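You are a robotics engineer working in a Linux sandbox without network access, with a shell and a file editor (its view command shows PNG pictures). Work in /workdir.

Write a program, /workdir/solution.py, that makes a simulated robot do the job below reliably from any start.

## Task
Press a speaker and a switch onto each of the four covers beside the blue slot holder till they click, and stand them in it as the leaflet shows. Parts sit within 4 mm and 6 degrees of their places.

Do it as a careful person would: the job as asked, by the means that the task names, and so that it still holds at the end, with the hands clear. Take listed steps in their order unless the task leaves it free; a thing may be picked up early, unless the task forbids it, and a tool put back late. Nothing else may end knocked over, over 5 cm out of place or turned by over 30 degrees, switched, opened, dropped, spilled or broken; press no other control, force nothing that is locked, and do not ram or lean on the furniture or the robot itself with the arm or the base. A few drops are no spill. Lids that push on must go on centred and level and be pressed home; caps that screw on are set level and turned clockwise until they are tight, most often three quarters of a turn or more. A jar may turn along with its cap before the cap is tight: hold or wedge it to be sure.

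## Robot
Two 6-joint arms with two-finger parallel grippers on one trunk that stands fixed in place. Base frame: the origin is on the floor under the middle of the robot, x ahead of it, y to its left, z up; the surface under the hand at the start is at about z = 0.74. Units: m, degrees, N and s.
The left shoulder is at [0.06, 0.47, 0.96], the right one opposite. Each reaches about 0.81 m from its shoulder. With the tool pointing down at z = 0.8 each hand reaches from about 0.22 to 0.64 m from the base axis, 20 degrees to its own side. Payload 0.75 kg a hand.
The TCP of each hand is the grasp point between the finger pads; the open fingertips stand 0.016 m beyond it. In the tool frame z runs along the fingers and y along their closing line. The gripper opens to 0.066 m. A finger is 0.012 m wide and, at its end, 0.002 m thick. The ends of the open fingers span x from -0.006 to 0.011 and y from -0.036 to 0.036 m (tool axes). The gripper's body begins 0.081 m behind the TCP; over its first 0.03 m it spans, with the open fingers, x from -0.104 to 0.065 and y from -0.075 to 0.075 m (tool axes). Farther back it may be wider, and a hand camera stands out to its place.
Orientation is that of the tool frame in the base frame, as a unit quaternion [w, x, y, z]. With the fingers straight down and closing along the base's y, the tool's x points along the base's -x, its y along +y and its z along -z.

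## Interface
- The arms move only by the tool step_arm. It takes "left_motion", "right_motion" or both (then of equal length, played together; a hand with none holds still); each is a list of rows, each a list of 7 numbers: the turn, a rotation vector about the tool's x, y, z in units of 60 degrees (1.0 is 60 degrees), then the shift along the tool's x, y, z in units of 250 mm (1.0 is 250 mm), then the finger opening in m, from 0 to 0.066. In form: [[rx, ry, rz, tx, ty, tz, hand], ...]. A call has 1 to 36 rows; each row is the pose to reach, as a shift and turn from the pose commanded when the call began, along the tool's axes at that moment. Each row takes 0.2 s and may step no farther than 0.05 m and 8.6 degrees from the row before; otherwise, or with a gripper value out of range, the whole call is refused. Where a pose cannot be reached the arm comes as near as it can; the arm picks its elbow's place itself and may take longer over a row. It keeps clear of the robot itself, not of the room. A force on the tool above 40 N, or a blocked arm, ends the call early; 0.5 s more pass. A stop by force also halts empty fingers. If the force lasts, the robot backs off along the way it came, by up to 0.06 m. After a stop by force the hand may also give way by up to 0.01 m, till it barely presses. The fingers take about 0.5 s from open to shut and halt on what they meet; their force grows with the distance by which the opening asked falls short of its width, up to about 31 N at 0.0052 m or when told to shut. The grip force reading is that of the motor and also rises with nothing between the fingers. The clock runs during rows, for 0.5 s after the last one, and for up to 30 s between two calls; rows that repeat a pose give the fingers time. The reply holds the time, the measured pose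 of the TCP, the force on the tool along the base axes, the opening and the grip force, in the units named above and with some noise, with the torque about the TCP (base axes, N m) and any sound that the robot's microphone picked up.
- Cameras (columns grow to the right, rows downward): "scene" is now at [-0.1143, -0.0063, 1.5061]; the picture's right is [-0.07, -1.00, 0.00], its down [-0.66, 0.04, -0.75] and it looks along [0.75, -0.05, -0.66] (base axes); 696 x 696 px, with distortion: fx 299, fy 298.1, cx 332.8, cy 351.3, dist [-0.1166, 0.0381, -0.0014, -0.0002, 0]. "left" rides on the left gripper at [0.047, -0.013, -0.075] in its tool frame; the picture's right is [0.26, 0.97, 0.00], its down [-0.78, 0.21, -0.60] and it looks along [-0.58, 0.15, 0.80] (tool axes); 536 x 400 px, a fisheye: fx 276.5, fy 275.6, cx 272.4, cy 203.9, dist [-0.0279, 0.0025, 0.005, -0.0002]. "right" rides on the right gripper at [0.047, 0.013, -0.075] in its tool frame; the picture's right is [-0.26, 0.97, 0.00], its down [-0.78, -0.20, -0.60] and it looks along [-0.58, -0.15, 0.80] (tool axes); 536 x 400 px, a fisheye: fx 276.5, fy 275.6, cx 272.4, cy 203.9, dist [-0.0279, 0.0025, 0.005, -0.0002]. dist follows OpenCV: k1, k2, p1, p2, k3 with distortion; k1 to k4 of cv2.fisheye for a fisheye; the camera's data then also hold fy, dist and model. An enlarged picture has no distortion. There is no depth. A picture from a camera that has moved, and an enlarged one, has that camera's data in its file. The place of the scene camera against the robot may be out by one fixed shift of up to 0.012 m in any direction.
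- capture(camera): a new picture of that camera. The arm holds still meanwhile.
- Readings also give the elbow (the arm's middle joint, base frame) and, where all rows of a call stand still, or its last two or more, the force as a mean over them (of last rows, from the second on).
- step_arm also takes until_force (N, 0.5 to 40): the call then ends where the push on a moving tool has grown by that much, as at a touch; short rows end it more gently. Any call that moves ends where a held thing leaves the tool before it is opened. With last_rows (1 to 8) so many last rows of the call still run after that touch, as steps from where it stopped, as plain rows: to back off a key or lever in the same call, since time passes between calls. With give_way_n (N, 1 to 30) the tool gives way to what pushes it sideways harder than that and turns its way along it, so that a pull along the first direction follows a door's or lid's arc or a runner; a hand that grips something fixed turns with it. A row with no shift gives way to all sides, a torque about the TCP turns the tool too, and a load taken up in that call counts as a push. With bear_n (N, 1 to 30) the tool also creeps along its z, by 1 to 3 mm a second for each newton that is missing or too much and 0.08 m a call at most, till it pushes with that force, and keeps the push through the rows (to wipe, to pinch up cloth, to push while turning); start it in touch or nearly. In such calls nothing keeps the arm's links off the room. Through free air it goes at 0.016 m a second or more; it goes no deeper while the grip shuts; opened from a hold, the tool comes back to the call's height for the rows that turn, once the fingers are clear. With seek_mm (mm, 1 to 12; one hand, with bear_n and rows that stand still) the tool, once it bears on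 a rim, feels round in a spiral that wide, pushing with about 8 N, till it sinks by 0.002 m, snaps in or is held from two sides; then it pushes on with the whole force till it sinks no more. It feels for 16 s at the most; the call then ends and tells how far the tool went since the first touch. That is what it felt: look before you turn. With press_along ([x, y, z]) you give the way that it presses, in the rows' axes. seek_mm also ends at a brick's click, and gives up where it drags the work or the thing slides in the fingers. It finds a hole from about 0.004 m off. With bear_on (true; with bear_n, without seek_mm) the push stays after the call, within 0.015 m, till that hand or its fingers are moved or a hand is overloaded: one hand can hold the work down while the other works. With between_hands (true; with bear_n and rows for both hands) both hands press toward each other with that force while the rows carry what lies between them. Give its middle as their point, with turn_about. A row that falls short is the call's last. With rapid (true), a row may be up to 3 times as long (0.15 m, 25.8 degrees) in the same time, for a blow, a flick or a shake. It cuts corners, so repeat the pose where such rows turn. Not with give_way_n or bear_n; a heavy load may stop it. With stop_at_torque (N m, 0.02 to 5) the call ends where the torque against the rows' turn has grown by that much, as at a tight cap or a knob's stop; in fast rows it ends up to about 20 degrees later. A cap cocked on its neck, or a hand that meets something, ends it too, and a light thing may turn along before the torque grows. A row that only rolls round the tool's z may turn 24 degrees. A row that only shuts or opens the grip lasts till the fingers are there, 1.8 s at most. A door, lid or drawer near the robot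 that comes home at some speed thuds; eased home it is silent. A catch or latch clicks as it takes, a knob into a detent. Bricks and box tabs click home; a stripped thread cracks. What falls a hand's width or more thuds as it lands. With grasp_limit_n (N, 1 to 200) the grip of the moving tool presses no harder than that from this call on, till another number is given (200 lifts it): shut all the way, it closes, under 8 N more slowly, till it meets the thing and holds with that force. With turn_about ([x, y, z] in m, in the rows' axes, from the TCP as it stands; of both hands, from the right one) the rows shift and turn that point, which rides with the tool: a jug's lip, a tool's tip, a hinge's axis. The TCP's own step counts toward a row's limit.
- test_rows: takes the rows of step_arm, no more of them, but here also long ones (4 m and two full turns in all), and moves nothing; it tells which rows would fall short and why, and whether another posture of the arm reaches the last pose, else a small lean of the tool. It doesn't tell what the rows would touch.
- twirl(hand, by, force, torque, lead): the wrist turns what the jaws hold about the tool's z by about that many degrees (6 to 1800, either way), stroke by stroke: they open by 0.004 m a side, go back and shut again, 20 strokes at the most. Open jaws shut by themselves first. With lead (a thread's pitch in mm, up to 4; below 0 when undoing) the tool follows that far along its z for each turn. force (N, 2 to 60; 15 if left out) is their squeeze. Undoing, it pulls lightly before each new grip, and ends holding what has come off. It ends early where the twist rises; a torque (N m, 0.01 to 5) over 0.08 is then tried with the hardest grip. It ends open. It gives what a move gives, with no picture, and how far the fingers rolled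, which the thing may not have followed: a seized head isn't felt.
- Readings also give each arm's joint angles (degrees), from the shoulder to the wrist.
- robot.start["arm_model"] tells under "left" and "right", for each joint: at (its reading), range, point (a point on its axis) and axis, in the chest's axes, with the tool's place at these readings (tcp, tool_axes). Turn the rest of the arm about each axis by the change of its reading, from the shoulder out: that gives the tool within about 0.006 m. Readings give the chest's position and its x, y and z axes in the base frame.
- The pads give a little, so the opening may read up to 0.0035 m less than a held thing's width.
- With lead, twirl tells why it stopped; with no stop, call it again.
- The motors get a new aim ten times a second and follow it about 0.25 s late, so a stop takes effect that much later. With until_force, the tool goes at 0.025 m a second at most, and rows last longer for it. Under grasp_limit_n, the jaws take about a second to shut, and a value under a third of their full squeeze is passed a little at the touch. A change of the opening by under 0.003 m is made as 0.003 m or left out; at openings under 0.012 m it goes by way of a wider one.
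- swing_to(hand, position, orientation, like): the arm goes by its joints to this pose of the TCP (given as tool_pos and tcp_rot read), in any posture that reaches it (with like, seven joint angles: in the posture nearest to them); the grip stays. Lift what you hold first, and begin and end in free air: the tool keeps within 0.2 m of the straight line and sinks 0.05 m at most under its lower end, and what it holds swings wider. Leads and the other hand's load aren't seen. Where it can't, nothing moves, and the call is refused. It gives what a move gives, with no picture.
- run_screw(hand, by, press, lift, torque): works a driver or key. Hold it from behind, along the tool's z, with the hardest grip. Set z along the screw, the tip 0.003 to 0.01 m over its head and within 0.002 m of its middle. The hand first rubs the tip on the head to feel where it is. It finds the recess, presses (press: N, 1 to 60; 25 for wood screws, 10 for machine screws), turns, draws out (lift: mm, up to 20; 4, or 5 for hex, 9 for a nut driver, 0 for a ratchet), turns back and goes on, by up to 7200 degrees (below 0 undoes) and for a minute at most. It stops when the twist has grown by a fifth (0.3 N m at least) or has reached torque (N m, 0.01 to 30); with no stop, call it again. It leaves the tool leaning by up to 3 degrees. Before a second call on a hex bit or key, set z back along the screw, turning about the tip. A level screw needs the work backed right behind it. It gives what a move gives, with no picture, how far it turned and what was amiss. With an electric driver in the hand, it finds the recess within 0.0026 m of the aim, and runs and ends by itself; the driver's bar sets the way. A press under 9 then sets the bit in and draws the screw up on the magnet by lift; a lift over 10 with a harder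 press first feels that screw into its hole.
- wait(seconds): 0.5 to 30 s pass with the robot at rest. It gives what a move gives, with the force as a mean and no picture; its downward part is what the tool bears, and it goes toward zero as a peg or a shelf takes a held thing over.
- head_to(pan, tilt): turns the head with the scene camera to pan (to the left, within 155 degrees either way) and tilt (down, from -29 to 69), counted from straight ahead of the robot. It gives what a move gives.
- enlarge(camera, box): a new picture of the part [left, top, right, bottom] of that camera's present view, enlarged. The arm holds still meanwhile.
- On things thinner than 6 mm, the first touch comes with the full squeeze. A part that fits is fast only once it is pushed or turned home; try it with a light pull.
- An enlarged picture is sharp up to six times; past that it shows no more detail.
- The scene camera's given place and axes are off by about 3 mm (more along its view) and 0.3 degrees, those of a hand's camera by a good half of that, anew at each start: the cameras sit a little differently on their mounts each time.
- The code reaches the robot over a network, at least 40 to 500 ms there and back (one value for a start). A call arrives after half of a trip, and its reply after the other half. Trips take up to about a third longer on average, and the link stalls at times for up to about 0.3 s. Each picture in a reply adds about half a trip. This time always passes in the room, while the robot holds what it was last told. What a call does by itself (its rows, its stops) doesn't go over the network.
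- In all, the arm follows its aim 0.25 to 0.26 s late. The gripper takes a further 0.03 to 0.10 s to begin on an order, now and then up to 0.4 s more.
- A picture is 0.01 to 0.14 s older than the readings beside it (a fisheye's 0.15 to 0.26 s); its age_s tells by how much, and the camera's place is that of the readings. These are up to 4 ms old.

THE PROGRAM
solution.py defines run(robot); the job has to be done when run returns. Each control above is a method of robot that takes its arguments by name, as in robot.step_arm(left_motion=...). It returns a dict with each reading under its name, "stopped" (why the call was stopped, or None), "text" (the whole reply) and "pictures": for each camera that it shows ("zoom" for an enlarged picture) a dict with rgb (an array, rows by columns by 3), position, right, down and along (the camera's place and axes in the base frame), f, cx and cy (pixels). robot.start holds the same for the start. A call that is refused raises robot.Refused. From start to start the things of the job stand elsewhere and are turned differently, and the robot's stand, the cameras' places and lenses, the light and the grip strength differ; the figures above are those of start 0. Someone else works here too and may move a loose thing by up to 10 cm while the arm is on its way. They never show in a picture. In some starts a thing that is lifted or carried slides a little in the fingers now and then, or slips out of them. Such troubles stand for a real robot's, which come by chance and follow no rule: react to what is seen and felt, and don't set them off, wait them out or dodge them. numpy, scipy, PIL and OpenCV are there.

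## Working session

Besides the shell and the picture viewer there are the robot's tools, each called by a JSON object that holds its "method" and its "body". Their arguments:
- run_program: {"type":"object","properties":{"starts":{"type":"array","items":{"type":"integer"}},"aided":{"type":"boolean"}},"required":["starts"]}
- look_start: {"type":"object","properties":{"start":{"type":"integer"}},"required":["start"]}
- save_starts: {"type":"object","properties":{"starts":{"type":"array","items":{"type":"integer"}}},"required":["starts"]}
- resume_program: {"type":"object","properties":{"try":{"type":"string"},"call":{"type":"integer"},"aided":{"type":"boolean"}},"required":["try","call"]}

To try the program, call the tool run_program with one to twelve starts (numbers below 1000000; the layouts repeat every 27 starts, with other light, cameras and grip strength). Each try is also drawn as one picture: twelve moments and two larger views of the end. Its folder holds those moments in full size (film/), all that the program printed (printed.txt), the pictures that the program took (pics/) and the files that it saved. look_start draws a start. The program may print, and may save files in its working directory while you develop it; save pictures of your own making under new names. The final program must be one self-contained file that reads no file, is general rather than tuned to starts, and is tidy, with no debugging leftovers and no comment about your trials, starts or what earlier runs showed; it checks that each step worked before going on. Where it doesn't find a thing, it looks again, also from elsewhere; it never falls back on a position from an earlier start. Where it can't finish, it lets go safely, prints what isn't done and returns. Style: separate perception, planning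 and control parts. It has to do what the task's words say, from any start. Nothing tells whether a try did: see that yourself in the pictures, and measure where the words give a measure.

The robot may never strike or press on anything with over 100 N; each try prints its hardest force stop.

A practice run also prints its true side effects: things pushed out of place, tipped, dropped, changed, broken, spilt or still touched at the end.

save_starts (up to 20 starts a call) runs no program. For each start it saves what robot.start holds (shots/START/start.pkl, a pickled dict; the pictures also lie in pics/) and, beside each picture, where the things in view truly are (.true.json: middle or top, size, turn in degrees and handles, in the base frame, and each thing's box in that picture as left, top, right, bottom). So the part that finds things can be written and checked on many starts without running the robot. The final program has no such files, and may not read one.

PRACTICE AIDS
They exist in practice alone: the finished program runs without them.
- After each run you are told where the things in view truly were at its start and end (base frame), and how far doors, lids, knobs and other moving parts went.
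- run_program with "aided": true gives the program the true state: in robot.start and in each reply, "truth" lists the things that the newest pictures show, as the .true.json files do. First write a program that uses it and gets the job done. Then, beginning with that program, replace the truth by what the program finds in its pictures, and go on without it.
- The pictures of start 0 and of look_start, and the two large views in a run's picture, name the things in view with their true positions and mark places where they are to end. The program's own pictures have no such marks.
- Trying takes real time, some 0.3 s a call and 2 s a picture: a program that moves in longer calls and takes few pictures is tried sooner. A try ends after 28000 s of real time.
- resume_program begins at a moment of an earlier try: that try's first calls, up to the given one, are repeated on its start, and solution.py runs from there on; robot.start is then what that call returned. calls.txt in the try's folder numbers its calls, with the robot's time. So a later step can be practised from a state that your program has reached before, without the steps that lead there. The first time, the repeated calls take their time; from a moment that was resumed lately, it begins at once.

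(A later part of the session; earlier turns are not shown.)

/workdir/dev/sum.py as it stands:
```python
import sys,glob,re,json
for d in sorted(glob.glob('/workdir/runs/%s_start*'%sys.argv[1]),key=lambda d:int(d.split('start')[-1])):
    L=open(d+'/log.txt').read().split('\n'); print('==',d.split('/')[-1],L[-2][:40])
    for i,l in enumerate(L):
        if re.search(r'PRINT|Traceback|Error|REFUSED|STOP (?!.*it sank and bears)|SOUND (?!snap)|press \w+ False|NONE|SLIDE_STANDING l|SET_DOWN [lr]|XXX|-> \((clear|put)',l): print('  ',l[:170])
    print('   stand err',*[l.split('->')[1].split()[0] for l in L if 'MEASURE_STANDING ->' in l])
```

{"method": "run_program", "body": {"starts": [8,9,10,11,12,13,14,15,16,17,18,19], "aided": true}}

```text
start 8: the program ran to its end; ended at 1270 s after 578 calls; force stops 0; side effects: none; picture: runs/049_start8/film.png
truly, at the start (base frame, m): bare safe cover middle [0.343, -0.014, 0.749], turned -95.0 degrees; bare safe cover middle [0.355, -0.165, 0.749], turned -90.0 degrees; bare safe cover middle [0.543, -0.031, 0.749], turned -99.0 degrees; bare safe cover middle [0.533, -0.248, 0.749], turned -73.0 degrees; green safe speaker middle [0.357, 0.206, 0.756], turned -93.0 degrees; silver power switch middle [0.317, 0.232, 0.748], turned 87.0 degrees; green safe speaker middle [0.355, 0.17, 0.756], turned -93.0 degrees; silver power switch middle [0.287, 0.185, 0.747], turned 177.0 degrees; green safe speaker middle [0.353, 0.134, 0.756], turned -93.0 degrees; silver power switch middle [0.314, 0.112, 0.75], turned 111.0 degrees; green safe speaker middle [0.351, 0.099, 0.756], turned -93.0 degrees; silver power switch middle [0.253, 0.087, 0.743], turned 131.0 degrees; white parts board middle [0.332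, 0.154, 0.747], turned -93.0 degrees; grey tray middle [0.365, 0.355, 0.751], turned -90.0 degrees; green test cell middle [0.61, 0.39, 0.765], turned -90.0 degrees; green test cell middle [0.565, 0.48, 0.765], turned -90.0 degrees
truly, at the end (base frame, m): bare safe cover middle [0.576, 0.16, 0.821], turned -90.0 degrees; bare safe cover middle [0.531, 0.161, 0.821], turned -90.0 degrees; bare safe cover middle [0.31, -0.054, 0.749], turned 89.0 degrees; bare safe cover middle [0.486, 0.161, 0.821], turned -90.0 degrees; green safe speaker middle [0.492, 0.125, 0.878], turned -90.0 degrees; silver power switch middle [0.486, 0.116, 0.813], turned -90.0 degrees; green safe speaker middle [0.254, -0.018, 0.758], turned 89.0 degrees; silver power switch middle [0.531, 0.116, 0.813], turned -90.0 degrees; green safe speaker middle [0.537, 0.125, 0.878], turned -90.0 degrees; silver power switch middle [0.314, 0.112, 0.75], turned 111.0 degrees; green safe speaker middle [0.582, 0.124, 0.878], turned -91.0 degrees; silver power switch middle [0.576, 0.115, 0.813], turned -90.0 degrees; white parts board middle [0.332, 0.154, 0.747], turned -93.0 degrees; grey tray middle [0.365, 0.355, 0.751], turned -90.0 degrees; green circuit board middle [0.485, -0.417, 0.752], turned -90.0 degrees; red door shell middle [0.485, -0.584, 0.748], turned -90.0 degrees

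start 9: the program ran to its end; ended at 292 s after 167 calls; force stops 0; side effects: none; picture: runs/049_start9/film.png
truly, at the start (base frame, m): bare safe cover middle [0.411, -0.111, 0.749], turned -89.0 degrees; bare safe cover middle [0.405, -0.265, 0.749], turned -90.0 degrees; bare safe cover middle [0.623, -0.145, 0.749], turned -88.0 degrees; bare safe cover middle [0.601, -0.343, 0.749], turned 81.0 degrees; green safe speaker middle [0.419, 0.105, 0.756], turned -98.0 degrees; silver power switch middle [0.351, 0.125, 0.747], turned 172.0 degrees; green safe speaker middle [0.414, 0.07, 0.756], turned -98.0 degrees; silver power switch middle [0.373, 0.075, 0.757], turned -98.0 degrees; green safe speaker middle [0.409, 0.034, 0.756], turned -98.0 degrees; silver power switch middle [0.304, 0.029, 0.743], turned -98.0 degrees; green safe speaker middle [0.404, -0.002, 0.756], turned -98.0 degrees; silver power switch middle [0.363, 0.004, 0.757], turned -98.0 degrees; white parts board middle [0.39, 0.055, 0.747], turned -98.0 degrees; grey tray middle [0.415, 0.255, 0.751], turned -90.0 degrees; green test cell middle [0.66, 0.29, 0.765], turned -90.0 degrees
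truly, at the end (base frame, m): bare safe cover middle [0.411, -0.111, 0.749], turned -89.0 degrees; bare safe cover middle [0.405, -0.265, 0.749], turned -90.0 degrees; bare safe cover middle [0.58, -0.17, 0.749], turned -75.0 degrees; bare safe cover middle [0.601, -0.343, 0.749], turned 81.0 degrees; green safe speaker middle [0.419, 0.105, 0.756], turned -98.0 degrees; silver power switch middle [0.351, 0.125, 0.747], turned 172.0 degrees; green safe speaker middle [0.414, 0.07, 0.756], turned -98.0 degrees; silver power switch middle [0.373, 0.075, 0.757], turned -98.0 degrees; green safe speaker middle [0.409, 0.034, 0.756], turned -98.0 degrees; silver power switch middle [0.304, 0.029, 0.743], turned -98.0 degrees; green safe speaker middle [0.404, -0.002, 0.756], turned -98.0 degrees; silver power switch middle [0.363, 0.004, 0.757], turned -98.0 degrees; yellow cloth middle [0.452, 0.487, 0.756], its own corners [[0.421, 0.569, 0.741], [0.372, 0.482, 0.76], [0.416, 0.383, 0.741], [0.537, 0.493, 0.741]], 30% lying open; green circuit board middle [0.535, -0.517, 0.752], turned -90.0 degrees; grey tray middle [0.415, 0.255, 0.751], turned -90.0 degrees; black loupe middle [0.615, 0.44, 0.755], turned -90.0 degrees

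start 10: the program ran to its end; ended at 1105 s after 540 calls; force stops 0; side effects: none; picture: runs/049_start10/film.png
truly, at the start (base frame, m): bare safe cover middle [0.41, 0.035, 0.749], turned -94.0 degrees; bare safe cover middle [0.405, -0.115, 0.749], turned -90.0 degrees; bare safe cover middle [0.622, 0.035, 0.749], turned -57.0 degrees; bare safe cover middle [0.637, -0.154, 0.749], turned 84.0 degrees; green safe speaker middle [0.399, 0.269, 0.756], turned -90.0 degrees; silver power switch middle [0.321, 0.285, 0.743], turned -38.0 degrees; green safe speaker middle [0.399, 0.233, 0.756], turned -90.0 degrees; silver power switch middle [0.325, 0.244, 0.747], turned 106.0 degrees; green safe speaker middle [0.399, 0.197, 0.756], turned -90.0 degrees; silver power switch middle [0.319, 0.195, 0.743], turned 82.0 degrees; green safe speaker middle [0.399, 0.161, 0.756], turned -90.0 degrees; silver power switch middle [0.351, 0.127, 0.743], turned 88.0 degrees; white parts board middle [0.377, 0.215, 0.747], turned -90.0 degrees; grey tray middle [0.415, 0.405, 0.751], turned -90.0 degrees; green test cell middle [0.66, 0.44, 0.765], turned -90.0 degrees; green test cell middle [0.615, 0.53, 0.765], turned -90.0 degrees
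truly, at the end (base frame, m): bare safe cover middle [0.626, 0.209, 0.821], turned -90.0 degrees; bare safe cover middle [0.581, 0.21, 0.821], turned -90.0 degrees; bare safe cover middle [0.491, 0.211, 0.821], turned -90.0 degrees; bare safe cover middle [0.536, 0.21, 0.821], turned -90.0 degrees; green safe speaker middle [0.497, 0.175, 0.878], turned -94.0 degrees; silver power switch middle [0.536, 0.165, 0.813], turned -90.0 degrees; green safe speaker middle [0.542, 0.174, 0.878], turned -90.0 degrees; silver power switch middle [0.581, 0.165, 0.813], turned -90.0 degrees; green safe speaker middle [0.587, 0.174, 0.878], turned -90.0 degrees; silver power switch middle [0.491, 0.166, 0.813], turned -90.0 degrees; green safe speaker middle [0.632, 0.173, 0.878], turned -90.0 degrees; silver power switch middle [0.626, 0.164, 0.813], turned -90.0 degrees; grey tray middle [0.415, 0.405, 0.751], turned -90.0 degrees; yellow cloth middle [0.452, 0.637, 0.756], its own corners [[0.421, 0.719, 0.741], [0.372, 0.631, 0.76], [0.416, 0.533, 0.741], [0.537, 0.643, 0.741]], 30% lying open; red door shell middle [0.535, -0.534, 0.748], turned -90.0 degrees; green circuit board middle [0.535, -0.367, 0.752], turned -90.0 degrees

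start 11: the program ran to its end; ended at 870 s after 469 calls; force stops 0; side effects: none; picture: runs/049_start11/film.png
truly, at the start (base frame, m): bare safe cover middle [0.429, -0.048, 0.749], turned -93.0 degrees; bare safe cover middle [0.379, -0.234, 0.749], turned 3.0 degrees; bare safe cover middle [0.625, -0.07, 0.749], turned -46.0 degrees; bare safe cover middle [0.597, -0.275, 0.749], turned -127.0 degrees; green safe speaker middle [0.414, 0.18, 0.756], turned -92.0 degrees; silver power switch middle [0.37, 0.147, 0.755], turned -4.0 degrees; green safe speaker middle [0.413, 0.144, 0.756], turned -92.0 degrees; silver power switch middle [0.304, 0.072, 0.743], turned -55.0 degrees; green safe speaker middle [0.412, 0.108, 0.756], turned -92.0 degrees; silver power switch middle [0.37, 0.11, 0.757], turned -92.0 degrees; green safe speaker middle [0.411, 0.072, 0.756], turned -92.0 degrees; silver power switch middle [0.374, 0.052, 0.748], turned -92.0 degrees; white parts board middle [0.391, 0.127, 0.747], turned -92.0 degrees; grey tray middle [0.415, 0.305, 0.751], turned -90.0 degrees
truly, at the end (base frame, m): bare safe cover middle [0.626, 0.111, 0.821], turned -90.0 degrees; bare safe cover middle [0.581, 0.111, 0.821], turned -90.0 degrees; bare safe cover middle [0.491, 0.111, 0.821], turned -90.0 degrees; bare safe cover middle [0.536, 0.109, 0.821], turned -90.0 degrees; green safe speaker middle [0.497, 0.075, 0.878], turned -90.0 degrees; silver power switch middle [0.491, 0.066, 0.813], turned -90.0 degrees; green safe speaker middle [0.542, 0.073, 0.878], turned -90.0 degrees; silver power switch middle [0.581, 0.066, 0.813], turned -90.0 degrees; green safe speaker middle [0.587, 0.075, 0.878], turned -90.0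 degrees; silver power switch middle [0.536, 0.064, 0.813], turned -90.0 degrees; green safe speaker middle [0.632, 0.075, 0.878], turned -90.0 degrees; silver power switch middle [0.626, 0.066, 0.813], turned -90.0 degrees; yellow cloth middle [0.452, 0.537, 0.756], its own corners [[0.421, 0.619, 0.741], [0.372, 0.531, 0.76], [0.416, 0.433, 0.741], [0.537, 0.543, 0.741]], 30% lying open; grey tray middle [0.415, 0.305, 0.751], turned -90.0 degrees; green circuit board middle [0.535, -0.467, 0.752], turned -90.0 degrees; red door shell middle [0.535, -0.634, 0.748], turned -90.0 degrees

start 12: the program ran to its end; ended at 918 s after 499 calls; force stops 0; side effects: none; picture: runs/049_start12/film.png
truly, at the start (base frame, m): bare safe cover middle [0.387, -0.06, 0.749], turned -90.0 degrees; bare safe cover middle [0.415, -0.214, 0.749], turned -92.0 degrees; bare safe cover middle [0.601, -0.064, 0.749], turned -3.0 degrees; bare safe cover middle [0.607, -0.255, 0.749], turned 150.0 degrees; green safe speaker middle [0.41, 0.179, 0.756], turned -88.0 degrees; silver power switch middle [0.315, 0.159, 0.743], turned -14.0 degrees; green safe speaker middle [0.412, 0.143, 0.756], turned -88.0 degrees; silver power switch middle [0.37, 0.142, 0.757], turned -88.0 degrees; green safe speaker middle [0.413, 0.108, 0.756], turned -88.0 degrees; silver power switch middle [0.317, 0.053, 0.743], turned -41.0 degrees; green safe speaker middle [0.414, 0.072, 0.756], turned -88.0 degrees; silver power switch middle [0.372, 0.07, 0.757], turned -88.0 degrees; white parts board middle [0.39, 0.125, 0.747], turned -88.0 degrees; grey tray middle [0.415, 0.305, 0.751], turned -90.0 degrees
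truly, at the end (base frame, m): bare safe cover middle [0.626, 0.111, 0.821], turned -90.0 degrees; bare safe cover middle [0.581, 0.111, 0.821], turned -90.0 degrees; bare safe cover middle [0.491, 0.111, 0.821], turned -90.0 degrees; bare safe cover middle [0.536, 0.11, 0.821], turned -90.0 degrees; green safe speaker middle [0.497, 0.075, 0.878], turned -90.0 degrees; silver power switch middle [0.491, 0.066, 0.813], turned -90.0 degrees; green safe speaker middle [0.542, 0.074, 0.878], turned -90.0 degrees; silver power switch middle [0.536, 0.065, 0.813], turned -90.0 degrees; green safe speaker middle [0.587, 0.075, 0.878], turned -90.0 degrees; silver power switch middle [0.581, 0.066, 0.813], turned -90.0 degrees; green safe speaker middle [0.632, 0.075, 0.878], turned -90.0 degrees; silver power switch middle [0.626, 0.066, 0.813], turned -90.0 degrees; yellow cloth middle [0.452, 0.537, 0.756], its own corners [[0.421, 0.619, 0.741], [0.372, 0.531, 0.76], [0.416, 0.433, 0.741], [0.537, 0.543, 0.741]], 30% lying open; grey tray middle [0.415, 0.305, 0.751], turned -90.0 degrees; green circuit board middle [0.535, -0.467, 0.752], turned -90.0 degrees; red door shell middle [0.535, -0.634, 0.748], turned -90.0 degrees

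start 13: the program ran to its end; ended at 777 s after 458 calls; force stops 0; side effects: none; picture: runs/049_start13/film.png
truly, at the start (base frame, m): bare safe cover middle [0.347, -0.112, 0.749], turned -98.0 degrees; bare safe cover middle [0.354, -0.348, 0.749], turned -63.0 degrees; bare safe cover middle [0.562, -0.123, 0.749], turned -86.0 degrees; bare safe cover middle [0.597, -0.324, 0.749], turned -143.0 degrees; green safe speaker middle [0.364, 0.125, 0.756], turned -96.0 degrees; silver power switch middle [0.292, 0.122, 0.747], turned 174.0 degrees; green safe speaker middle [0.361, 0.089, 0.756], turned -96.0 degrees; silver power switch middle [0.259, 0.058, 0.743], turned -99.0 degrees; green safe speaker middle [0.357, 0.053, 0.756], turned -96.0 degrees; silver power switch middle [0.315, 0.057, 0.757], turned -96.0 degrees; green safe speaker middle [0.354, 0.017, 0.756], turned -96.0 degrees; silver power switch middle [0.312, 0.021, 0.757], turned -96.0 degrees; white parts board middle [0.337, 0.073, 0.747], turned -96.0 degrees; grey tray middle [0.365, 0.255, 0.751], turned -90.0 degrees; green circuit board middle [0.485, -0.517, 0.752], turned -90.0 degrees
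truly, at the end (base frame, m): bare safe cover middle [0.576, 0.06, 0.821], turned -90.0 degrees; bare safe cover middle [0.531, 0.059, 0.821], turned -90.0 degrees; bare safe cover middle [0.441, 0.06, 0.821], turned -90.0 degrees; bare safe cover middle [0.486, 0.062, 0.821], turned -90.0 degrees; green safe speaker middle [0.447, 0.024, 0.878], turned -90.0 degrees; silver power switch middle [0.441, 0.015, 0.813], turned -90.0 degrees; green safe speaker middle [0.537, 0.023, 0.878], turned -90.0 degrees; silver power switch middle [0.486, 0.017, 0.813], turned -90.0 degrees; green safe speaker middle [0.582, 0.024, 0.878], turned -90.0 degrees; silver power switch middle [0.576, 0.015, 0.813], turned -90.0 degrees; green safe speaker middle [0.492, 0.026, 0.878], turned -90.0 degrees; silver power switch middle [0.531, 0.014, 0.813], turned -90.0 degrees; yellow cloth middle [0.402, 0.487, 0.756], its own corners [[0.371, 0.569, 0.741], [0.322, 0.481, 0.76], [0.366, 0.383, 0.741], [0.487, 0.493, 0.741]], 30% lying open; green circuit board middle [0.485, -0.517, 0.752], turned -90.0 degrees; grey tray middle [0.365, 0.255, 0.751], turned -90.0 degrees; black loupe middle [0.565, 0.44, 0.755], turned -90.0 degrees

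start 14: the program ran to its end; ended at 1110 s after 583 calls; force stops 0; side effects: none; picture: runs/049_start14/film.png
truly, at the start (base frame, m): bare safe cover middle [0.356, -0.132, 0.749], turned -93.0 degrees; bare safe cover middle [0.42, -0.34, 0.749], turned -39.0 degrees; bare safe cover middle [0.527, -0.107, 0.749], turned -91.0 degrees; bare safe cover middle [0.625, -0.255, 0.749], turned 90.0 degrees; green safe speaker middle [0.364, 0.096, 0.756], turned -90.0 degrees; silver power switch middle [0.322, 0.097, 0.757], turned -90.0 degrees; green safe speaker middle [0.364, 0.06, 0.756], turned -90.0 degrees; silver power switch middle [0.325, 0.032, 0.752], turned 144.0 degrees; green safe speaker middle [0.364, 0.024, 0.756], turned -90.0 degrees; silver power switch middle [0.265, 0.066, 0.743], turned 106.0 degrees; green safe speaker middle [0.363, -0.012, 0.756], turned -90.0 degrees; silver power switch middle [0.321, -0.011, 0.757], turned -90.0 degrees; white parts board middle [0.342, 0.043, 0.747], turned -90.0 degrees; grey tray middle [0.365, 0.255, 0.751], turned -90.0 degrees; green circuit board middle [0.485, -0.517, 0.752], turned -90.0 degrees; green test cell middle [0.61, 0.29, 0.765], turned -90.0 degrees
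truly, at the end (base frame, m): bare safe cover middle [0.576, 0.061, 0.821], turned -90.0 degrees; bare safe cover middle [0.531, 0.06, 0.821], turned -90.0 degrees; bare safe cover middle [0.441, 0.06, 0.821], turned -90.0 degrees; bare safe cover middle [0.486, 0.06, 0.821], turned -90.0 degrees; green safe speaker middle [0.537, 0.024, 0.878], turned -90.0 degrees; silver power switch middle [0.441, 0.015, 0.813], turned -90.0 degrees; green safe speaker middle [0.582, 0.025, 0.878], turned -90.0 degrees; silver power switch middle [0.576, 0.016, 0.813], turned -90.0 degrees; green safe speaker middle [0.492, 0.024, 0.878], turned -87.0 degrees; silver power switch middle [0.486, 0.015, 0.813], turned -90.0 degrees; green safe speaker middle [0.447, 0.024, 0.878], turned -90.0 degrees; silver power switch middle [0.531, 0.015, 0.813], turned -90.0 degrees; yellow cloth middle [0.402, 0.487, 0.756], its own corners [[0.371, 0.569, 0.741], [0.322, 0.481, 0.76], [0.366, 0.383, 0.741], [0.487, 0.493, 0.741]], 30% lying open; green circuit board middle [0.485, -0.517, 0.752], turned -90.0 degrees; grey tray middle [0.365, 0.255, 0.751], turned -90.0 degrees; black loupe middle [0.565, 0.44, 0.755], turned -90.0 degrees

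start 15: the program ran to its end; ended at 1262 s after 651 calls; force stops 0; side effects: none; picture: runs/049_start15/film.png
truly, at the start (base frame, m): bare safe cover middle [0.448, -0.046, 0.749], turned -90.0 degrees; bare safe cover middle [0.385, -0.21, 0.749], turned -93.0 degrees; bare safe cover middle [0.609, -0.04, 0.749], turned 4.0 degrees; bare safe cover middle [0.655, -0.23, 0.749], turned -3.0 degrees; green safe speaker middle [0.407, 0.182, 0.756], turned -92.0 degrees; silver power switch middle [0.298, 0.164, 0.743], turned 111.0 degrees; green safe speaker middle [0.406, 0.146, 0.756], turned -92.0 degrees; silver power switch middle [0.292, 0.233, 0.743], turned -172.0 degrees; green safe speaker middle [0.405, 0.11, 0.756], turned -92.0 degrees; silver power switch middle [0.327, -0.011, 0.743], turned -72.0 degrees; green safe speaker middle [0.403, 0.074, 0.756], turned -92.0 degrees; silver power switch middle [0.361, 0.076, 0.757], turned -92.0 degrees; white parts board middle [0.383, 0.129, 0.747], turned -92.0 degrees; grey tray middle [0.415, 0.305, 0.751], turned -90.0 degrees; green test cell middle [0.66, 0.34, 0.765], turned -90.0 degrees; green test cell middle [0.615, 0.43, 0.765], turned -90.0 degrees
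truly, at the end (base frame, m): bare safe cover middle [0.626, 0.111, 0.821], turned -90.0 degrees; bare safe cover middle [0.581, 0.11, 0.821], turned -90.0 degrees; bare safe cover middle [0.36, -0.043, 0.749], turned 90.0 degrees; bare safe cover middle [0.536, 0.11, 0.821], turned -90.0 degrees; green safe speaker middle [0.303, -0.007, 0.758], turned 90.0 degrees; silver power switch middle [0.536, 0.065, 0.813], turned -90.0 degrees; green safe speaker middle [0.542, 0.074, 0.878], turned -90.0 degrees; silver power switch middle [0.292, 0.233, 0.743], turned -172.0 degrees; green safe speaker middle [0.587, 0.074, 0.878], turned -90.0 degrees; silver power switch middle [0.581, 0.065, 0.813], turned -90.0 degrees; green safe speaker middle [0.632, 0.075, 0.878], turned -90.0 degrees; silver power switch middle [0.626, 0.066, 0.813], turned -90.0 degrees; grey tray middle [0.415, 0.305, 0.751], turned -90.0 degrees; white parts board middle [0.383, 0.129, 0.747], turned -92.0 degrees; green circuit board middle [0.535, -0.467, 0.752], turned -90.0 degrees; yellow cloth middle [0.452, 0.537, 0.756], its own corners [[0.421, 0.619, 0.741], [0.372, 0.531, 0.76], [0.416, 0.433, 0.741], [0.537, 0.543, 0.741]], 30% lying open

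start 16: the program ran to its end; ended at 866 s after 500 calls; force stops 0; side effects: none; picture: runs/049_start16/film.png
truly, at the start (base frame, m): bare safe cover middle [0.365, -0.121, 0.749], turned -86.0 degrees; bare safe cover middle [0.369, -0.307, 0.749], turned -120.0 degrees; bare safe cover middle [0.535, -0.11, 0.749], turned -90.0 degrees; bare safe cover middle [0.57, -0.262, 0.749], turned 177.0 degrees; green safe speaker middle [0.371, 0.13, 0.756], turned -91.0 degrees; silver power switch middle [0.307, 0.107, 0.749], turned -177.0 degrees; green safe speaker middle [0.37, 0.094, 0.756], turned -91.0 degrees; silver power switch middle [0.25, 0.042, 0.743], turned 15.0 degrees; green safe speaker middle [0.369, 0.058, 0.756], turned -91.0 degrees; silver power switch middle [0.415, -0.023, 0.743], turned 77.0 degrees; green safe speaker middle [0.368, 0.022, 0.756], turned -91.0 degrees; silver power switch middle [0.305, 0.042, 0.749], turned 179.0 degrees; white parts board middle [0.347, 0.077, 0.747], turned -91.0 degrees; grey tray middle [0.365, 0.255, 0.751], turned -90.0 degrees; green test cell middle [0.61, 0.29, 0.765], turned -90.0 degrees; green test cell middle [0.565, 0.38, 0.765], turned -90.0 degrees
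truly, at the end (base frame, m): bare safe cover middle [0.576, 0.061, 0.821], turned -90.0 degrees; bare safe cover middle [0.531, 0.059, 0.821], turned -90.0 degrees; bare safe cover middle [0.441, 0.06, 0.821], turned -90.0 degrees; bare safe cover middle [0.486, 0.06, 0.821], turned -90.0 degrees; green safe speaker middle [0.447, 0.024, 0.878], turned -90.0 degrees; silver power switch middle [0.531, 0.014, 0.813], turned -90.0 degrees; green safe speaker middle [0.492, 0.024, 0.878], turned -90.0 degrees; silver power switch middle [0.486, 0.015, 0.813], turned -90.0 degrees; green safe speaker middle [0.582, 0.025, 0.878], turned -90.0 degrees; silver power switch middle [0.441, 0.015, 0.813], turned -90.0 degrees; green safe speaker middle [0.537, 0.023, 0.878], turned -90.0 degrees; silver power switch middle [0.576, 0.016, 0.813], turned -90.0 degrees; yellow cloth middle [0.402, 0.487, 0.756], its own corners [[0.371, 0.569, 0.741], [0.322, 0.481, 0.76], [0.366, 0.383, 0.741], [0.487, 0.493, 0.741]], 30% lying open; green circuit board middle [0.485, -0.517, 0.752], turned -90.0 degrees; grey tray middle [0.365, 0.255, 0.751], turned -90.0 degrees; black loupe middle [0.565, 0.44, 0.755], turned -90.0 degrees

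start 17: the program ran to its end; ended at 1178 s after 620 calls; force stops 0; side effects: none; picture: runs/049_start17/film.png
truly, at the start (base frame, m): bare safe cover middle [0.405, -0.06, 0.749], turned -90.0 degrees; bare safe cover middle [0.408, -0.256, 0.749], turned 164.0 degrees; bare safe cover middle [0.633, -0.069, 0.749], turned -93.0 degrees; bare safe cover middle [0.619, -0.265, 0.749], turned 143.0 degrees; green safe speaker middle [0.42, 0.152, 0.756], turned -92.0 degrees; silver power switch middle [0.378, 0.153, 0.757], turned -92.0 degrees; green safe speaker middle [0.419, 0.116, 0.756], turned -92.0 degrees; silver power switch middle [0.372, 0.09, 0.751], turned 41.0 degrees; green safe speaker middle [0.417, 0.08, 0.756], turned -92.0 degrees; silver power switch middle [0.319, 0.062, 0.743], turned -106.0 degrees; green safe speaker middle [0.416, 0.044, 0.756], turned -92.0 degrees; silver power switch middle [0.301, -0.036, 0.743], turned 67.0 degrees; white parts board middle [0.396, 0.099, 0.747], turned -92.0 degrees; grey tray middle [0.415, 0.305, 0.751], turned -90.0 degrees
truly, at the end (base frame, m): bare safe cover middle [0.626, 0.11, 0.821], turned -90.0 degrees; bare safe cover middle [0.581, 0.11, 0.821], turned -90.0 degrees; bare safe cover middle [0.491, 0.109, 0.821], turned -90.0 degrees; bare safe cover middle [0.536, 0.11, 0.821], turned -90.0 degrees; green safe speaker middle [0.497, 0.073, 0.878], turned -89.0 degrees; silver power switch middle [0.536, 0.065, 0.813], turned -90.0 degrees; green safe speaker middle [0.542, 0.074, 0.878], turned -88.0 degrees; silver power switch middle [0.491, 0.064, 0.813], turned -90.0 degrees; green safe speaker middle [0.587, 0.074, 0.878], turned -90.0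 degrees; silver power switch middle [0.626, 0.065, 0.813], turned -90.0 degrees; green safe speaker middle [0.632, 0.074, 0.878], turned -90.0 degrees; silver power switch middle [0.581, 0.065, 0.813], turned -90.0 degrees; yellow cloth middle [0.452, 0.537, 0.756], its own corners [[0.421, 0.619, 0.741], [0.372, 0.531, 0.76], [0.416, 0.433, 0.741], [0.537, 0.543, 0.741]], 30% lying open; grey tray middle [0.415, 0.305, 0.751], turned -90.0 degrees; green circuit board middle [0.535, -0.467, 0.752], turned -90.0 degrees; red door shell middle [0.535, -0.634, 0.748], turned -90.0 degrees

start 18: the program ran to its end; ended at 985 s after 521 calls; force stops 0; side effects: none; picture: runs/049_start18/film.png
truly, at the start (base frame, m): bare safe cover middle [0.415, -0.113, 0.749], turned -87.0 degrees; bare safe cover middle [0.355, -0.265, 0.749], turned -90.0 degrees; bare safe cover middle [0.614, -0.098, 0.749], turned 179.0 degrees; bare safe cover middle [0.575, -0.283, 0.749], turned 103.0 degrees; green safe speaker middle [0.368, 0.118, 0.756], turned -98.0 degrees; silver power switch middle [0.333, 0.102, 0.749], turned -157.0 degrees; green safe speaker middle [0.364, 0.083, 0.756], turned -98.0 degrees; silver power switch middle [0.255, 0.121, 0.743], turned -173.0 degrees; green safe speaker middle [0.359, 0.047, 0.756], turned -98.0 degrees; silver power switch middle [0.26, 0.063, 0.743], turned -179.0 degrees; green safe speaker middle [0.354, 0.011, 0.756], turned -98.0 degrees; silver power switch middle [0.272, -0.055, 0.743], turned -167.0 degrees; white parts board middle [0.34, 0.068, 0.747], turned -98.0 degrees; grey tray middle [0.365, 0.255, 0.751], turned -90.0 degrees; green test cell middle [0.61, 0.29, 0.765], turned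 -90.0 degrees; green test cell middle [0.565, 0.38, 0.765], turned -90.0 degrees
truly, at the end (base frame, m): bare safe cover middle [0.576, 0.059, 0.821], turned -90.0 degrees; bare safe cover middle [0.486, 0.059, 0.821], turned -90.0 degrees; bare safe cover middle [0.441, 0.061, 0.821], turned -90.0 degrees; bare safe cover middle [0.531, 0.061, 0.821], turned -90.0 degrees; green safe speaker middle [0.447, 0.025, 0.878], turned -90.0 degrees; silver power switch middle [0.441, 0.016, 0.813], turned -90.0 degrees; green safe speaker middle [0.537, 0.025, 0.878], turned -90.0 degrees; silver power switch middle [0.531, 0.016, 0.813], turned -90.0 degrees; green safe speaker middle [0.582, 0.023, 0.878], turned -90.0 degrees; silver power switch middle [0.576, 0.014, 0.813], turned -90.0 degrees; green safe speaker middle [0.492, 0.023, 0.878], turned -90.0 degrees; silver power switch middle [0.486, 0.014, 0.813], turned -90.0 degrees; yellow cloth middle [0.402, 0.487, 0.756], its own corners [[0.371, 0.569, 0.741], [0.322, 0.481, 0.76], [0.366, 0.383, 0.741], [0.487, 0.493, 0.741]], 30% lying open; green circuit board middle [0.485, -0.517, 0.752], turned -90.0 degrees; grey tray middle [0.365, 0.255, 0.751], turned -90.0 degrees; black loupe middle [0.565, 0.44, 0.755], turned -90.0 degrees

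start 19: the program ran to its end; ended at 1052 s after 510 calls; force stops 0; side effects: none; picture: runs/049_start19/film.png
truly, at the start (base frame, m): bare safe cover middle [0.395, -0.007, 0.749], turned -92.0 degrees; bare safe cover middle [0.397, -0.164, 0.749], turned -91.0 degrees; bare safe cover middle [0.576, -0.036, 0.749], turned -95.0 degrees; bare safe cover middle [0.575, -0.197, 0.749], turned 98.0 degrees; green safe speaker middle [0.397, 0.214, 0.756], turned -90.0 degrees; silver power switch middle [0.357, 0.241, 0.744], turned 101.0 degrees; green safe speaker middle [0.397, 0.178, 0.756], turned -90.0 degrees; silver power switch middle [0.335, 0.19, 0.749], turned -132.0 degrees; green safe speaker middle [0.397, 0.142, 0.756], turned -90.0 degrees; silver power switch middle [0.355, 0.142, 0.757], turned -90.0 degrees; green safe speaker middle [0.397, 0.106, 0.756], turned -90.0 degrees; silver power switch middle [0.318, 0.102, 0.743], turned 97.0 degrees; white parts board middle [0.375, 0.16, 0.747], turned -90.0 degrees; grey tray middle [0.415, 0.355, 0.751], turned -90.0 degrees; green test cell middle [0.66, 0.39, 0.765], turned -90.0 degrees; green test cell middle [0.615, 0.48, 0.765], turned -90.0 degrees
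truly, at the end (base frame, m): bare safe cover middle [0.626, 0.161, 0.821], turned -90.0 degrees; bare safe cover middle [0.581, 0.161, 0.821], turned -90.0 degrees; bare safe cover middle [0.491, 0.162, 0.821], turned -90.0 degrees; bare safe cover middle [0.536, 0.16, 0.821], turned -90.0 degrees; green safe speaker middle [0.497, 0.126, 0.878], turned -90.0 degrees; silver power switch middle [0.536, 0.115, 0.813], turned -90.0 degrees; green safe speaker middle [0.542, 0.124, 0.878], turned -90.0 degrees; silver power switch middle [0.581, 0.116, 0.813], turned -90.0 degrees; green safe speaker middle [0.587, 0.125, 0.878], turned -90.0 degrees; silver power switch middle [0.626, 0.116, 0.813], turned -90.0 degrees; green safe speaker middle [0.632, 0.125, 0.878], turned -90.0 degrees; silver power switch middle [0.491, 0.117, 0.813], turned -90.0 degrees; grey tray middle [0.415, 0.355, 0.751], turned -90.0 degrees; yellow cloth middle [0.452, 0.587, 0.756], its own corners [[0.421, 0.669, 0.741], [0.372, 0.582, 0.76], [0.416, 0.483, 0.741], [0.537, 0.593, 0.741]], 30% lying open; green circuit board middle [0.535, -0.417, 0.752], turned -90.0 degrees; red door shell middle [0.535, -0.584, 0.748], turned -90.0 degrees
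```

```bash
cd /workdir; python3 dev/sum.py 049 | cut -c1-220
```

```text
== 049_start8 [578 1269s] END cpu 210.54
   [205 442s] PRINT Trying again: the left hand missed a switch.
   [324 716s] STOP stopped in row 3 (left hand): the held thing left the tool; the commanded pose is now the measured one
   [324 716s] PRINT Trying again: left arm: stopped in row 3 (left hand): the held thing left the tool; the commanded pose is now the measured one.
   [487 1069s] PRINT Trying again: no part can be picked.
   [500 1098s] PRINT Trying again: no part can be picked.
   [513 1126s] PRINT Trying again: no part can be picked.
   [526 1154s] PRINT Trying again: no part can be picked.
   [539 1183s] PRINT Trying again: no part can be picked.
   [552 1212s] PRINT Trying again: no part can be picked.
   [565 1241s] PRINT Trying again: no part can be picked.
   [578 1269s] PRINT Trying again: no part can be picked.
   [578 1269s] PRINT ABORT troubles
   stand err -0.06 -0.98 -0.35
== 049_start9 [167 292s] END cpu 82.88
   [131 227s] PRINT Trying again: no cover can be brought to where both hands reach.
   [135 234s] PRINT Trying again: no cover can be brought to where both hands reach.
   [139 240s] PRINT Trying again: no cover can be brought to where both hands reach.
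   [143 247s] PRINT Trying again: no cover can be brought to where both hands reach.
   [147 255s] PRINT Trying again: no cover can be brought to where both hands reach.
   [151 262s] PRINT Trying again: no cover can be brought to where both hands reach.
   [155 270s] PRINT Trying again: no cover can be brought to where both hands reach.
   [159 277s] PRINT Trying again: no cover can be brought to where both hands reach.
   [163 284s] PRINT Trying again: no cover can be brought to where both hands reach.
   [167 292s] PRINT Trying again: no cover can be brought to where both hands reach.
   [167 292s] PRINT ABORT troubles
   stand err
== 049_start10 [540 1105s] END cpu 144.16
   [443 910s] SET_DOWN left ()
   [540 1105s] PRINT Done: all covers stand in the holder, each with its speaker and switch.
   stand err 0.48 -0.10 -0.49 -1.29
== 049_start11 [469 870s] END cpu 102.58
   [469 870s] PRINT Done: all covers stand in the holder, each with its speaker and switch.
   stand err -0.81 -0.42 1.11 -0.91
== 049_start12 [499 918s] END cpu 105.59
   [499 918s] PRINT Done: all covers stand in the holder, each with its speaker and switch.
   stand err -0.46 -0.09 0.37 -0.93
== 049_start13 [458 777s] END cpu 106.26
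   [458 777s] PRINT Done: all covers stand in the holder, each with its speaker and switch.
   stand err 0.71 1.61 -0.37 0.77
== 049_start14 [583 1110s] END cpu 146.12
   [488 915s] SET_DOWN left ()
   [583 1110s] PRINT Done: all covers stand in the holder, each with its speaker and switch.
   stand err -1.55 0.12 -0.59 -0.17
== 049_start15 [651 1261s] END cpu 159.56
   [41 64s] plan_next_cover -> (clear glint<[329.9 -14.2 745. ] 0> <[360. -45. 740.] 90>) cpu 1.4
   [55 99s] SET_DOWN right (<[360. -45. 740.] 90>)
   [444 892s] PRINT Trying again: no part can be picked.
   [467 941s] PRINT Trying again: no part can be picked.
   [490 980s] PRINT Trying again: no part can be picked.
   [513 1021s] PRINT Trying again: no part can be picked.
   [536 1062s] PRINT Trying again: no part can be picked.
   [559 1101s] PRINT Trying again: no part can be picked.
   [582 1141s] PRINT Trying again: no part can be picked.
   [605 1181s] PRINT Trying again: no part can be picked.
   [628 1221s] PRINT Trying again: no part can be picked.
   [651 1261s] PRINT Trying again: no part can be picked.
   [651 1261s] PRINT ABORT troubles
   stand err -1.16 0.18 0.06
== 049_start16 [500 866s] END cpu 117.22
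   [500 866s] PRINT Done: all covers stand in the holder, each with its speaker and switch.
   stand err -0.78 0.79 -0.35 -0.19
== 049_start17 [620 1178s] END cpu 206.36
   [254 474s] STOP stopped in row 6 (left hand): the held thing left the tool; the commanded pose is now the measured one
   [254 474s] PRINT Trying again: left arm: stopped in row 6 (left hand): the held thing left the tool; the commanded pose is now the measured one.
   [349 649s] PRINT Trying again: the left hand missed a switch.
   [384 726s] SET_DOWN left ()
   [535 1019s] PRINT Trying again: the left hand is held up short of [364.  79. 759.].
   [620 1178s] PRINT Done: all covers stand in the holder, each with its speaker and switch.
   stand err -0.59 -0.85 -0.17 0.18
== 049_start18 [521 985s] END cpu 169.33
   [440 831s] SET_DOWN left ()
   [521 985s] PRINT Done: all covers stand in the holder, each with its speaker and switch.
   stand err 0.65 -1.03 0.66 -1.25
== 049_start19 [510 1052s] END cpu 151.73
   [431 884s] SET_DOWN left ()
   [510 1052s] PRINT Done: all covers stand in the holder, each with its speaker and switch.
   stand err -0.38 -0.27 0.49 -1.01
```

```bash
cd /workdir && cat dev/l.sh; W=230 sh dev/l.sh 049_start8 455 502; echo; W=230 sh dev/l.sh 049_start15 415 468
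```

```text
# usage: l.sh RUN from to [all]
awk -v a=$2 -v b=$3 '{n=substr($1,2)+0; if(n>=a&&n<=b) print}' /workdir/runs/$1/log.txt | if [ -z "$4" ]; then grep -v "nudge\|  go \|kept\|SOUND snap\|it sank"; else cat; fi | sed 's/  */ /g; s/silver power //; s/green safe //; s/bare safe //' | cut -c1-${W:-150}
[455 1006s] settle right [-0.4 -0.2 -0.3] F [-2. -2.7 0.2]
[455 1006s] approach right 3 2.50 calls 2 err [-0.4 -0.3 -0.2] own [-0.3 0.4 -0.2]
[456 1008s] grip right (54,) -> 54.10 sag [0. 0.3 0.2]
[458 1010s] TRUE cover [309. -53. 749.] 90.00 0 [0.74, 0.759]
[458 1010s] fit 458 lying_cover 0.81 108 off [-0.2 0.2 -1.2 0. -0. -0.5]
[458 1010s] FIT_PART cover<[314.8 -50.2 738.8] 89> speaker
[458 1010s] plan_picking -> (0.69 left G(w13.1 o19 t0 c0.0) fit) cpu 0.0
[460 1015s] COME_TO left speaker<[361.4 169.4 752.7] -104> G(w13.1 o19 t0 c0.0)
[462 1018s] TRUE speaker [355. 167. 756.] -108.00 0 [0.753, 0.759]
[462 1018s] fit 462 speaker 0.52 96 off [ 0.5 0.3 -0.8 -0.4 -0. -3.9]
[464 1021s] TRUE speaker [355. 167. 756.] -108.00 0 [0.753, 0.759]
[464 1021s] fit 464 speaker 0.45 79 off [ 0.5 0.2 -0. 0.4 0.2 -0.3]
[465 1024s] settle left [ 0.6 -1.1 0.7] F [-1.6 1.2 -1.6]
[467 1029s] settle left [ 0.1 -0.2 0.8] F [-1.6 1.1 -0.9]
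[467 1029s] approach left 1.20 0.90 calls 3 err [-0.2 0.3 0.5] own 
[467 1029s] TAKE left speaker<[361.6 168.3 751.8] -109> G(w13.1 o19 t0 c0.0) 15
[468 1030s] grip left (0, 15) -> 13.10 sag [-0.4 0.4 0.3]
[470 1034s] grip left (0,) -> 12.80 sag [-0.1 -1. 1.3]
[472 1040s] TRUE speaker [317. -18. 803.] 103.00 6 [0.798, 0.807]
[472 1040s] fit 472 speaker 0.40 53 off [-0.1 -0. -0.3 -4. 1.8 9.9]
[473 1040s] TRUE cover [309. -53. 749.] 90.00 0 [0.74, 0.759]
[473 1040s] fit 473 lying_cover 0.95 118 off [-1.9 -1.1 1.1 0.1 0. 0.1]
[476 1048s] settle left [-0.3 -1.1 -0.8] F [ 1.8 -5.5 -0.9]
[478 1052s] settle left [-0.4 -0.6 0.5] F [-2.9 5.4 -1. ]
[478 1052s] approach left 0.80 2.50 calls 4 err [-0.2 -0. 0.9] own [-0. 0.2 0.9]
[479 1055s] pushed [ 0. -1. -4.1 -1. -0.2 -0.7] F [-0.27 -4.94 23.52] True
[480 1056s] pushed [-0.6 -1.3 -3. -1. -0.1 -0.7] F [ 2.5 -5.5 -0.3] True
[480 1056s] PUSH left True
[481 1058s] grip left (24.8,) -> 25.00 sag [ 0.2 0. -0.5]
[483 1062s] FIT_PART -> True cpu 0.6
[483 1062s] FIT_PART cover<[315.8 -52.1 739.9] 89> switch
[483 1062s] EXAMINE glint<[319.3 113.6 751. ] 0>
[485 1065s] TRUE switch [314. 112. 750.] 111.00 72 [0.745, 0.756]
[487 1069s] TRUE switch [314. 112. 750.] 111.00 72 [0.745, 0.756]
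[487 1069s] find 485 487 0.65 283 [ 1.17 -0.97 -2.69] z [ 0.33 -0.89 0.31] y [-0.94 -0.35 -0. ] knob 1.46
[487 1069s] settle 1.9 [ 1.5 1.5 -0. 0. -0. 0.1]
[487 1069s] FIND_KNOB switch<[319.4 115.3 749.2] 110> 1.46
[487 1069s] EXAMINE -> True cpu 6.3
[487 1069s] plan_picking -> None cpu 0.3
[487 1069s] PRINT Trying again: no part can be picked.
[487 1069s] RECOVER
[489 1079s] grip left (49.9,) -> 49.90 sag [ 0. -0.1 -0.1]
[496 1088s] SURVEY 3 ['speaker'] (cover<[315.2 -51.7 740. ] 89>) (board<[337.6 156.6 740. ] -93>) speakers [258. -16. 762.] switches [319. 114. 751.]
[496 1088s] plan_next_cover -> (bring cover<[315.2 -51.7 740. ] 89> <[315.2 -51.7 740. ] 89> None None) cpu 0.2
[496 1088s] FIT_PART cover<[315.2 -51.7 740. ] 89> switch
[496 1088s] EXAMINE glint<[319.4 113.5 751. ] 0>
[498 1094s] TRUE switch [314. 112. 750.] 111.00 72 [0.745, 0.756]
[500 1098s] TRUE switch [314. 112. 750.] 111.00 72 [0.745, 0.756]
[500 1098s] find 498 500 0.66 286 [ 1.18 -0.85 -2.63] z [ 0.33 -0.89 0.31] y [-0.94 -0.35 0. ] knob 1.46
[500 1098s] settle 1.8 [ 1.6 1.6 -0. 0. -0. -0. ]
[500 1098s] FIND_KNOB switch<[319.6 115.4 749.2] 109> 1.46
[500 1098s] EXAMINE -> True cpu 6.1
[500 1098s] plan_picking -> None cpu 0.3
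[500 1098s] PRINT Trying again: no part can be picked.
[500 1098s] RECOVER
[502 1107s] grip left (49.9,) -> 49.90 sag [-0. -0. -0.1]

[417 839s] settle left [ 0. -0.8 -0.6] F [-0.5 2.3 -0.3]
[417 839s] approach left 0.80 2.50 calls 2 err [ 0. -0.8 -0.6] own [-0.8 -0. -0.6]
[418 841s] pushed [ 0.2 -0.4 -2.4 0.1 -0. 0.1] F [ 3.48 -5.1 24.13] True
[419 842s] pushed [-0.1 0.1 -2.3 0.2 -0. 0.1] F [-2.4 3.8 -0.2] True
[419 842s] PUSH left True
[420 844s] grip left (24.8,) -> 24.60 sag [ 0.9 -0.5 -0. ]
[422 847s] FIT_PART -> True cpu 0.7
[422 847s] FIT_PART cover<[360. -44.5 739.9] 89> switch
[424 850s] TRUE white parts board [383. 129. 747.] -92.00 0 [0.74, 0.754]
[428 858s] TRUE cover [360. -43. 749.] 90.00 0 [0.74, 0.759]
[430 862s] TRUE cover [360. -43. 749.] 90.00 0 [0.74, 0.759]
[432 866s] TRUE switch [581. 65. 813.] -90.00 75 [0.798, 0.828]
[436 873s] TRUE grey tray [415. 305. 751.] -90.00 0 [0.74, 0.762]
[436 873s] EXAMINE glint<[313.3 0.8 766.5] 0>
[438 877s] TRUE speaker [303. -7. 758.] 90.00 0 [0.756, 0.761]
[440 880s] TRUE speaker [303. -7. 758.] 90.00 0 [0.756, 0.761]
[440 880s] find 438 440 0.32 148 [ 5.77 -7.71 4.31] z [ 0.2 -0.02 -0.98] y [ 0.01 1. -0.02] knob 0.82
[442 889s] TRUE speaker [303. -7. 758.] 90.00 0 [0.756, 0.761]
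[444 892s] TRUE speaker [303. -7. 758.] 90.00 0 [0.756, 0.761]
[444 892s] find 442 444 0.27 132 [ 2.12 -8.53 -9.95] z [-0.33 -0.75 0.57] y [ 0.14 -0.64 -0.76] knob 0.00
[444 892s] EXAMINE -> False cpu 13.1
[444 892s] PRINT Trying again: no part can be picked.
[444 892s] RECOVER
[446 902s] grip left (49.8,) -> 49.80 sag [-0.1 -0.1 -0.1]
[453 911s] SURVEY 3 ['speaker'] (cover<[361.1 -44.4 740. ] 89>) (board<[385.9 126.7 740. ] -91>) speakers switches
[453 911s] plan_next_cover -> (bring cover<[361.1 -44.4 740. ] 89> <[361.1 -44.4 740. ] 89> None None) cpu 0.3
[453 911s] FIT_PART cover<[361.1 -44.4 740. ] 89> switch
[455 917s] TRUE white parts board [383. 129. 747.] -92.00 0 [0.74, 0.754]
[459 926s] TRUE cover [360. -43. 749.] 90.00 0 [0.74, 0.759]
[461 929s] TRUE cover [360. -43. 749.] 90.00 0 [0.74, 0.759]
[463 933s] TRUE switch [581. 65. 813.] -90.00 75 [0.798, 0.828]
[467 941s] TRUE grey tray [415. 305. 751.] -90.00 0 [0.74, 0.762]
[467 941s] PRINT Trying again: no part can be picked.
[467 941s] RECOVER
```

```bash
cd /workdir && grep -a "SURVEY\|plan_next\|DRAG\|PRINT" runs/049_start9/log.txt | cut -c1-330 | head -24
```

```text
[13 13s] SURVEY 0 [] (cover<[ 405.1 -266.8  740. ] -89> cover<[ 410.5 -112.3  740. ] -89> cover<[ 601.9 -344.3  740. ] 80> cover<[ 623.4 -146.1  740. ] -87>) (board<[389.8  53.5 740. ] -97>) speakers [405.  -2. 753.] [409.  33. 753.] [415.  70. 753.] [420. 105. 753.] switches [366.   3. 751.] [304.  26. 745.] [376.  75. 751.] [3
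[41 56s] SURVEY 0 [] (cover<[ 412.9 -111.4  740. ] -89> cover<[ 407.4 -265.9  740. ] -89> cover<[ 625.7 -145.2  740. ] -87> cover<[ 604.2 -343.3  740. ] 80>) (board<[392.1  54.5 740. ] -97>) speakers [408.  -3. 753.] [412.  34. 753.] [417.  71. 753.] [421. 106. 753.] switches [369.   4. 751.] [306.  27. 745.] [378.  76. 751.] [3
[41 56s] plan_next_cover -> (drag cover<[ 625.7 -145.2  740. ] -87> right <[ 27.7 -59.5  18.7] -61> [-46.  -38.6   0. ]) cpu 1.7
[41 56s] DRAG_COVER cover<[ 625.7 -145.2  740. ] -87> right <[ 27.7 -59.5  18.7] -61> [-46.  -38.6   0. ]
[51 76s] SURVEY 0 [] (cover<[ 412.9 -111.4  740. ] -89> cover<[ 407.5 -265.9  740. ] -89> cover<[ 604.2 -343.3  740. ] 80> cover<[ 604.  -159.3  740. ] -85>) (board<[392.1  54.5 740. ] -97>) speakers [408.  -3. 753.] [412.  34. 753.] [417.  71. 753.] [421. 106. 753.] switches [369.   4. 751.] [306.  27. 745.] [378.  76. 751.] [3
[51 76s] plan_next_cover -> (drag cover<[ 604.  -159.3  740. ] -85> right <[ 26.6 -57.   17.4] -64> [-19.3 -23.    0. ]) cpu 2.1
[51 76s] DRAG_COVER cover<[ 604.  -159.3  740. ] -85> right <[ 26.6 -57.   17.4] -64> [-19.3 -23.    0. ]
[61 94s] SURVEY 0 [] (cover<[ 412.9 -111.4  740. ] -89> cover<[ 588.1 -174.5  740. ] -83> cover<[ 407.5 -265.9  740. ] -89> cover<[ 604.2 -343.3  740. ] 80>) (board<[392.1  54.5 740. ] -97>) speakers [408.  -3. 753.] [412.  34. 753.] [417.  71. 753.] [421. 106. 753.] switches [368.   4. 751.] [306.  27. 745.] [378.  76. 751.] [3
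[61 94s] plan_next_cover -> (drag cover<[ 588.1 -174.5  740. ] -83> right <[ 26.7 -56.9  17.4] -67> [-10.3  28.2   0. ]) cpu 2.1
[61 94s] DRAG_COVER cover<[ 588.1 -174.5  740. ] -83> right <[ 26.7 -56.9  17.4] -67> [-10.3  28.2   0. ]
[71 113s] SURVEY 0 [] (cover<[ 412.9 -111.4  740. ] -89> cover<[ 407.4 -265.9  740. ] -89> cover<[ 604.2 -343.3  740. ] 80> cover<[ 586.4 -159.2  740. ] -84>) (board<[392.1  54.5 740. ] -97>) speakers [408.  -3. 753.] [412.  34. 753.] [417.  71. 753.] [421. 106. 753.] switches [369.   4. 751.] [306.  27. 745.] [378.  76. 751.] [
[71 113s] plan_next_cover -> (drag cover<[ 586.4 -159.2  740. ] -84> right <[ 26.6 -57.   17.4] -65> [ -5.2 -29.5   0. ]) cpu 2.5
[71 113s] DRAG_COVER cover<[ 586.4 -159.2  740. ] -84> right <[ 26.6 -57.   17.4] -65> [ -5.2 -29.5   0. ]
[81 133s] SURVEY 0 [] (cover<[ 412.9 -111.4  740. ] -89> cover<[ 407.5 -265.9  740. ] -89> cover<[ 604.2 -343.3  740. ] 80> cover<[ 581.4 -170.7  740. ] -82>) (board<[392.1  54.5 740. ] -97>) speakers [408.  -3. 753.] [412.  34. 753.] [417.  71. 753.] [421. 106. 753.] switches [368.   4. 751.] [306.  27. 745.] [378.  76. 751.] [
[81 133s] plan_next_cover -> (drag cover<[ 581.4 -170.7  740. ] -82> right <[ 26.8 -56.9  17.4] -68> [ 0. 30.  0.]) cpu 2.3
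[81 133s] DRAG_COVER cover<[ 581.4 -170.7  740. ] -82> right <[ 26.8 -56.9  17.4] -68> [ 0. 30.  0.]
[91 152s] SURVEY 0 [] (cover<[ 412.9 -111.4  740. ] -89> cover<[ 407.5 -265.9  740. ] -89> cover<[ 604.2 -343.3  740. ] 80> cover<[ 586.2 -154.6  740. ] -83>) (board<[392.1  54.5 740. ] -97>) speakers [408.  -3. 753.] [412.  34. 753.] [417.  71. 753.] [421. 106. 753.] switches [369.   4. 751.] [306.  27. 745.] [378.  76. 751.] [
[91 152s] plan_next_cover -> (drag cover<[ 586.2 -154.6  740. ] -83> right <[ 26.6 -56.9  17.4] -66> [ -0. -30.   0.]) cpu 2.1
[91 152s] DRAG_COVER cover<[ 586.2 -154.6  740. ] -83> right <[ 26.6 -56.9  17.4] -66> [ -0. -30.   0.]
[101 171s] SURVEY 0 [] (cover<[ 412.9 -111.4  740. ] -89> cover<[ 407.5 -265.9  740. ] -89> cover<[ 604.2 -343.3  740. ] 80> cover<[ 580.8 -166.4  740. ] -78>) (board<[392.1  54.5 740. ] -97>) speakers [408.  -3. 753.] [412.  34. 753.] [417.  71. 753.] [421. 106. 753.] switches [368.   4. 751.] [306.  27. 745.] [378.  76. 751.] 
[101 171s] plan_next_cover -> (drag cover<[ 580.8 -166.4  740. ] -78> right <[ 27.  -56.8  17.4] -71> [ 0. 30.  0.]) cpu 2.0
[101 171s] DRAG_COVER cover<[ 580.8 -166.4  740. ] -78> right <[ 27.  -56.8  17.4] -71> [ 0. 30.  0.]
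[111 190s] SURVEY 0 [] (cover<[ 412.9 -111.4  740. ] -89> cover<[ 407.4 -265.9  740. ] -89> cover<[ 604.2 -343.3  740. ] 80> cover<[ 585.1 -145.   740. ] -80>) (board<[392.1  54.5 740. ] -97>) speakers [408.  -3. 753.] [412.  34. 753.] [417.  71. 753.] [421. 106. 753.] switches [369.   4. 751.] [306.  27. 745.] [378.  76. 751.] 
[111 190s] plan_next_cover -> (drag cover<[ 585.1 -145.   740. ] -80> right <[ 26.8 -56.9  17.4] -68> [ -0. -30.   0.]) cpu 2.0
```

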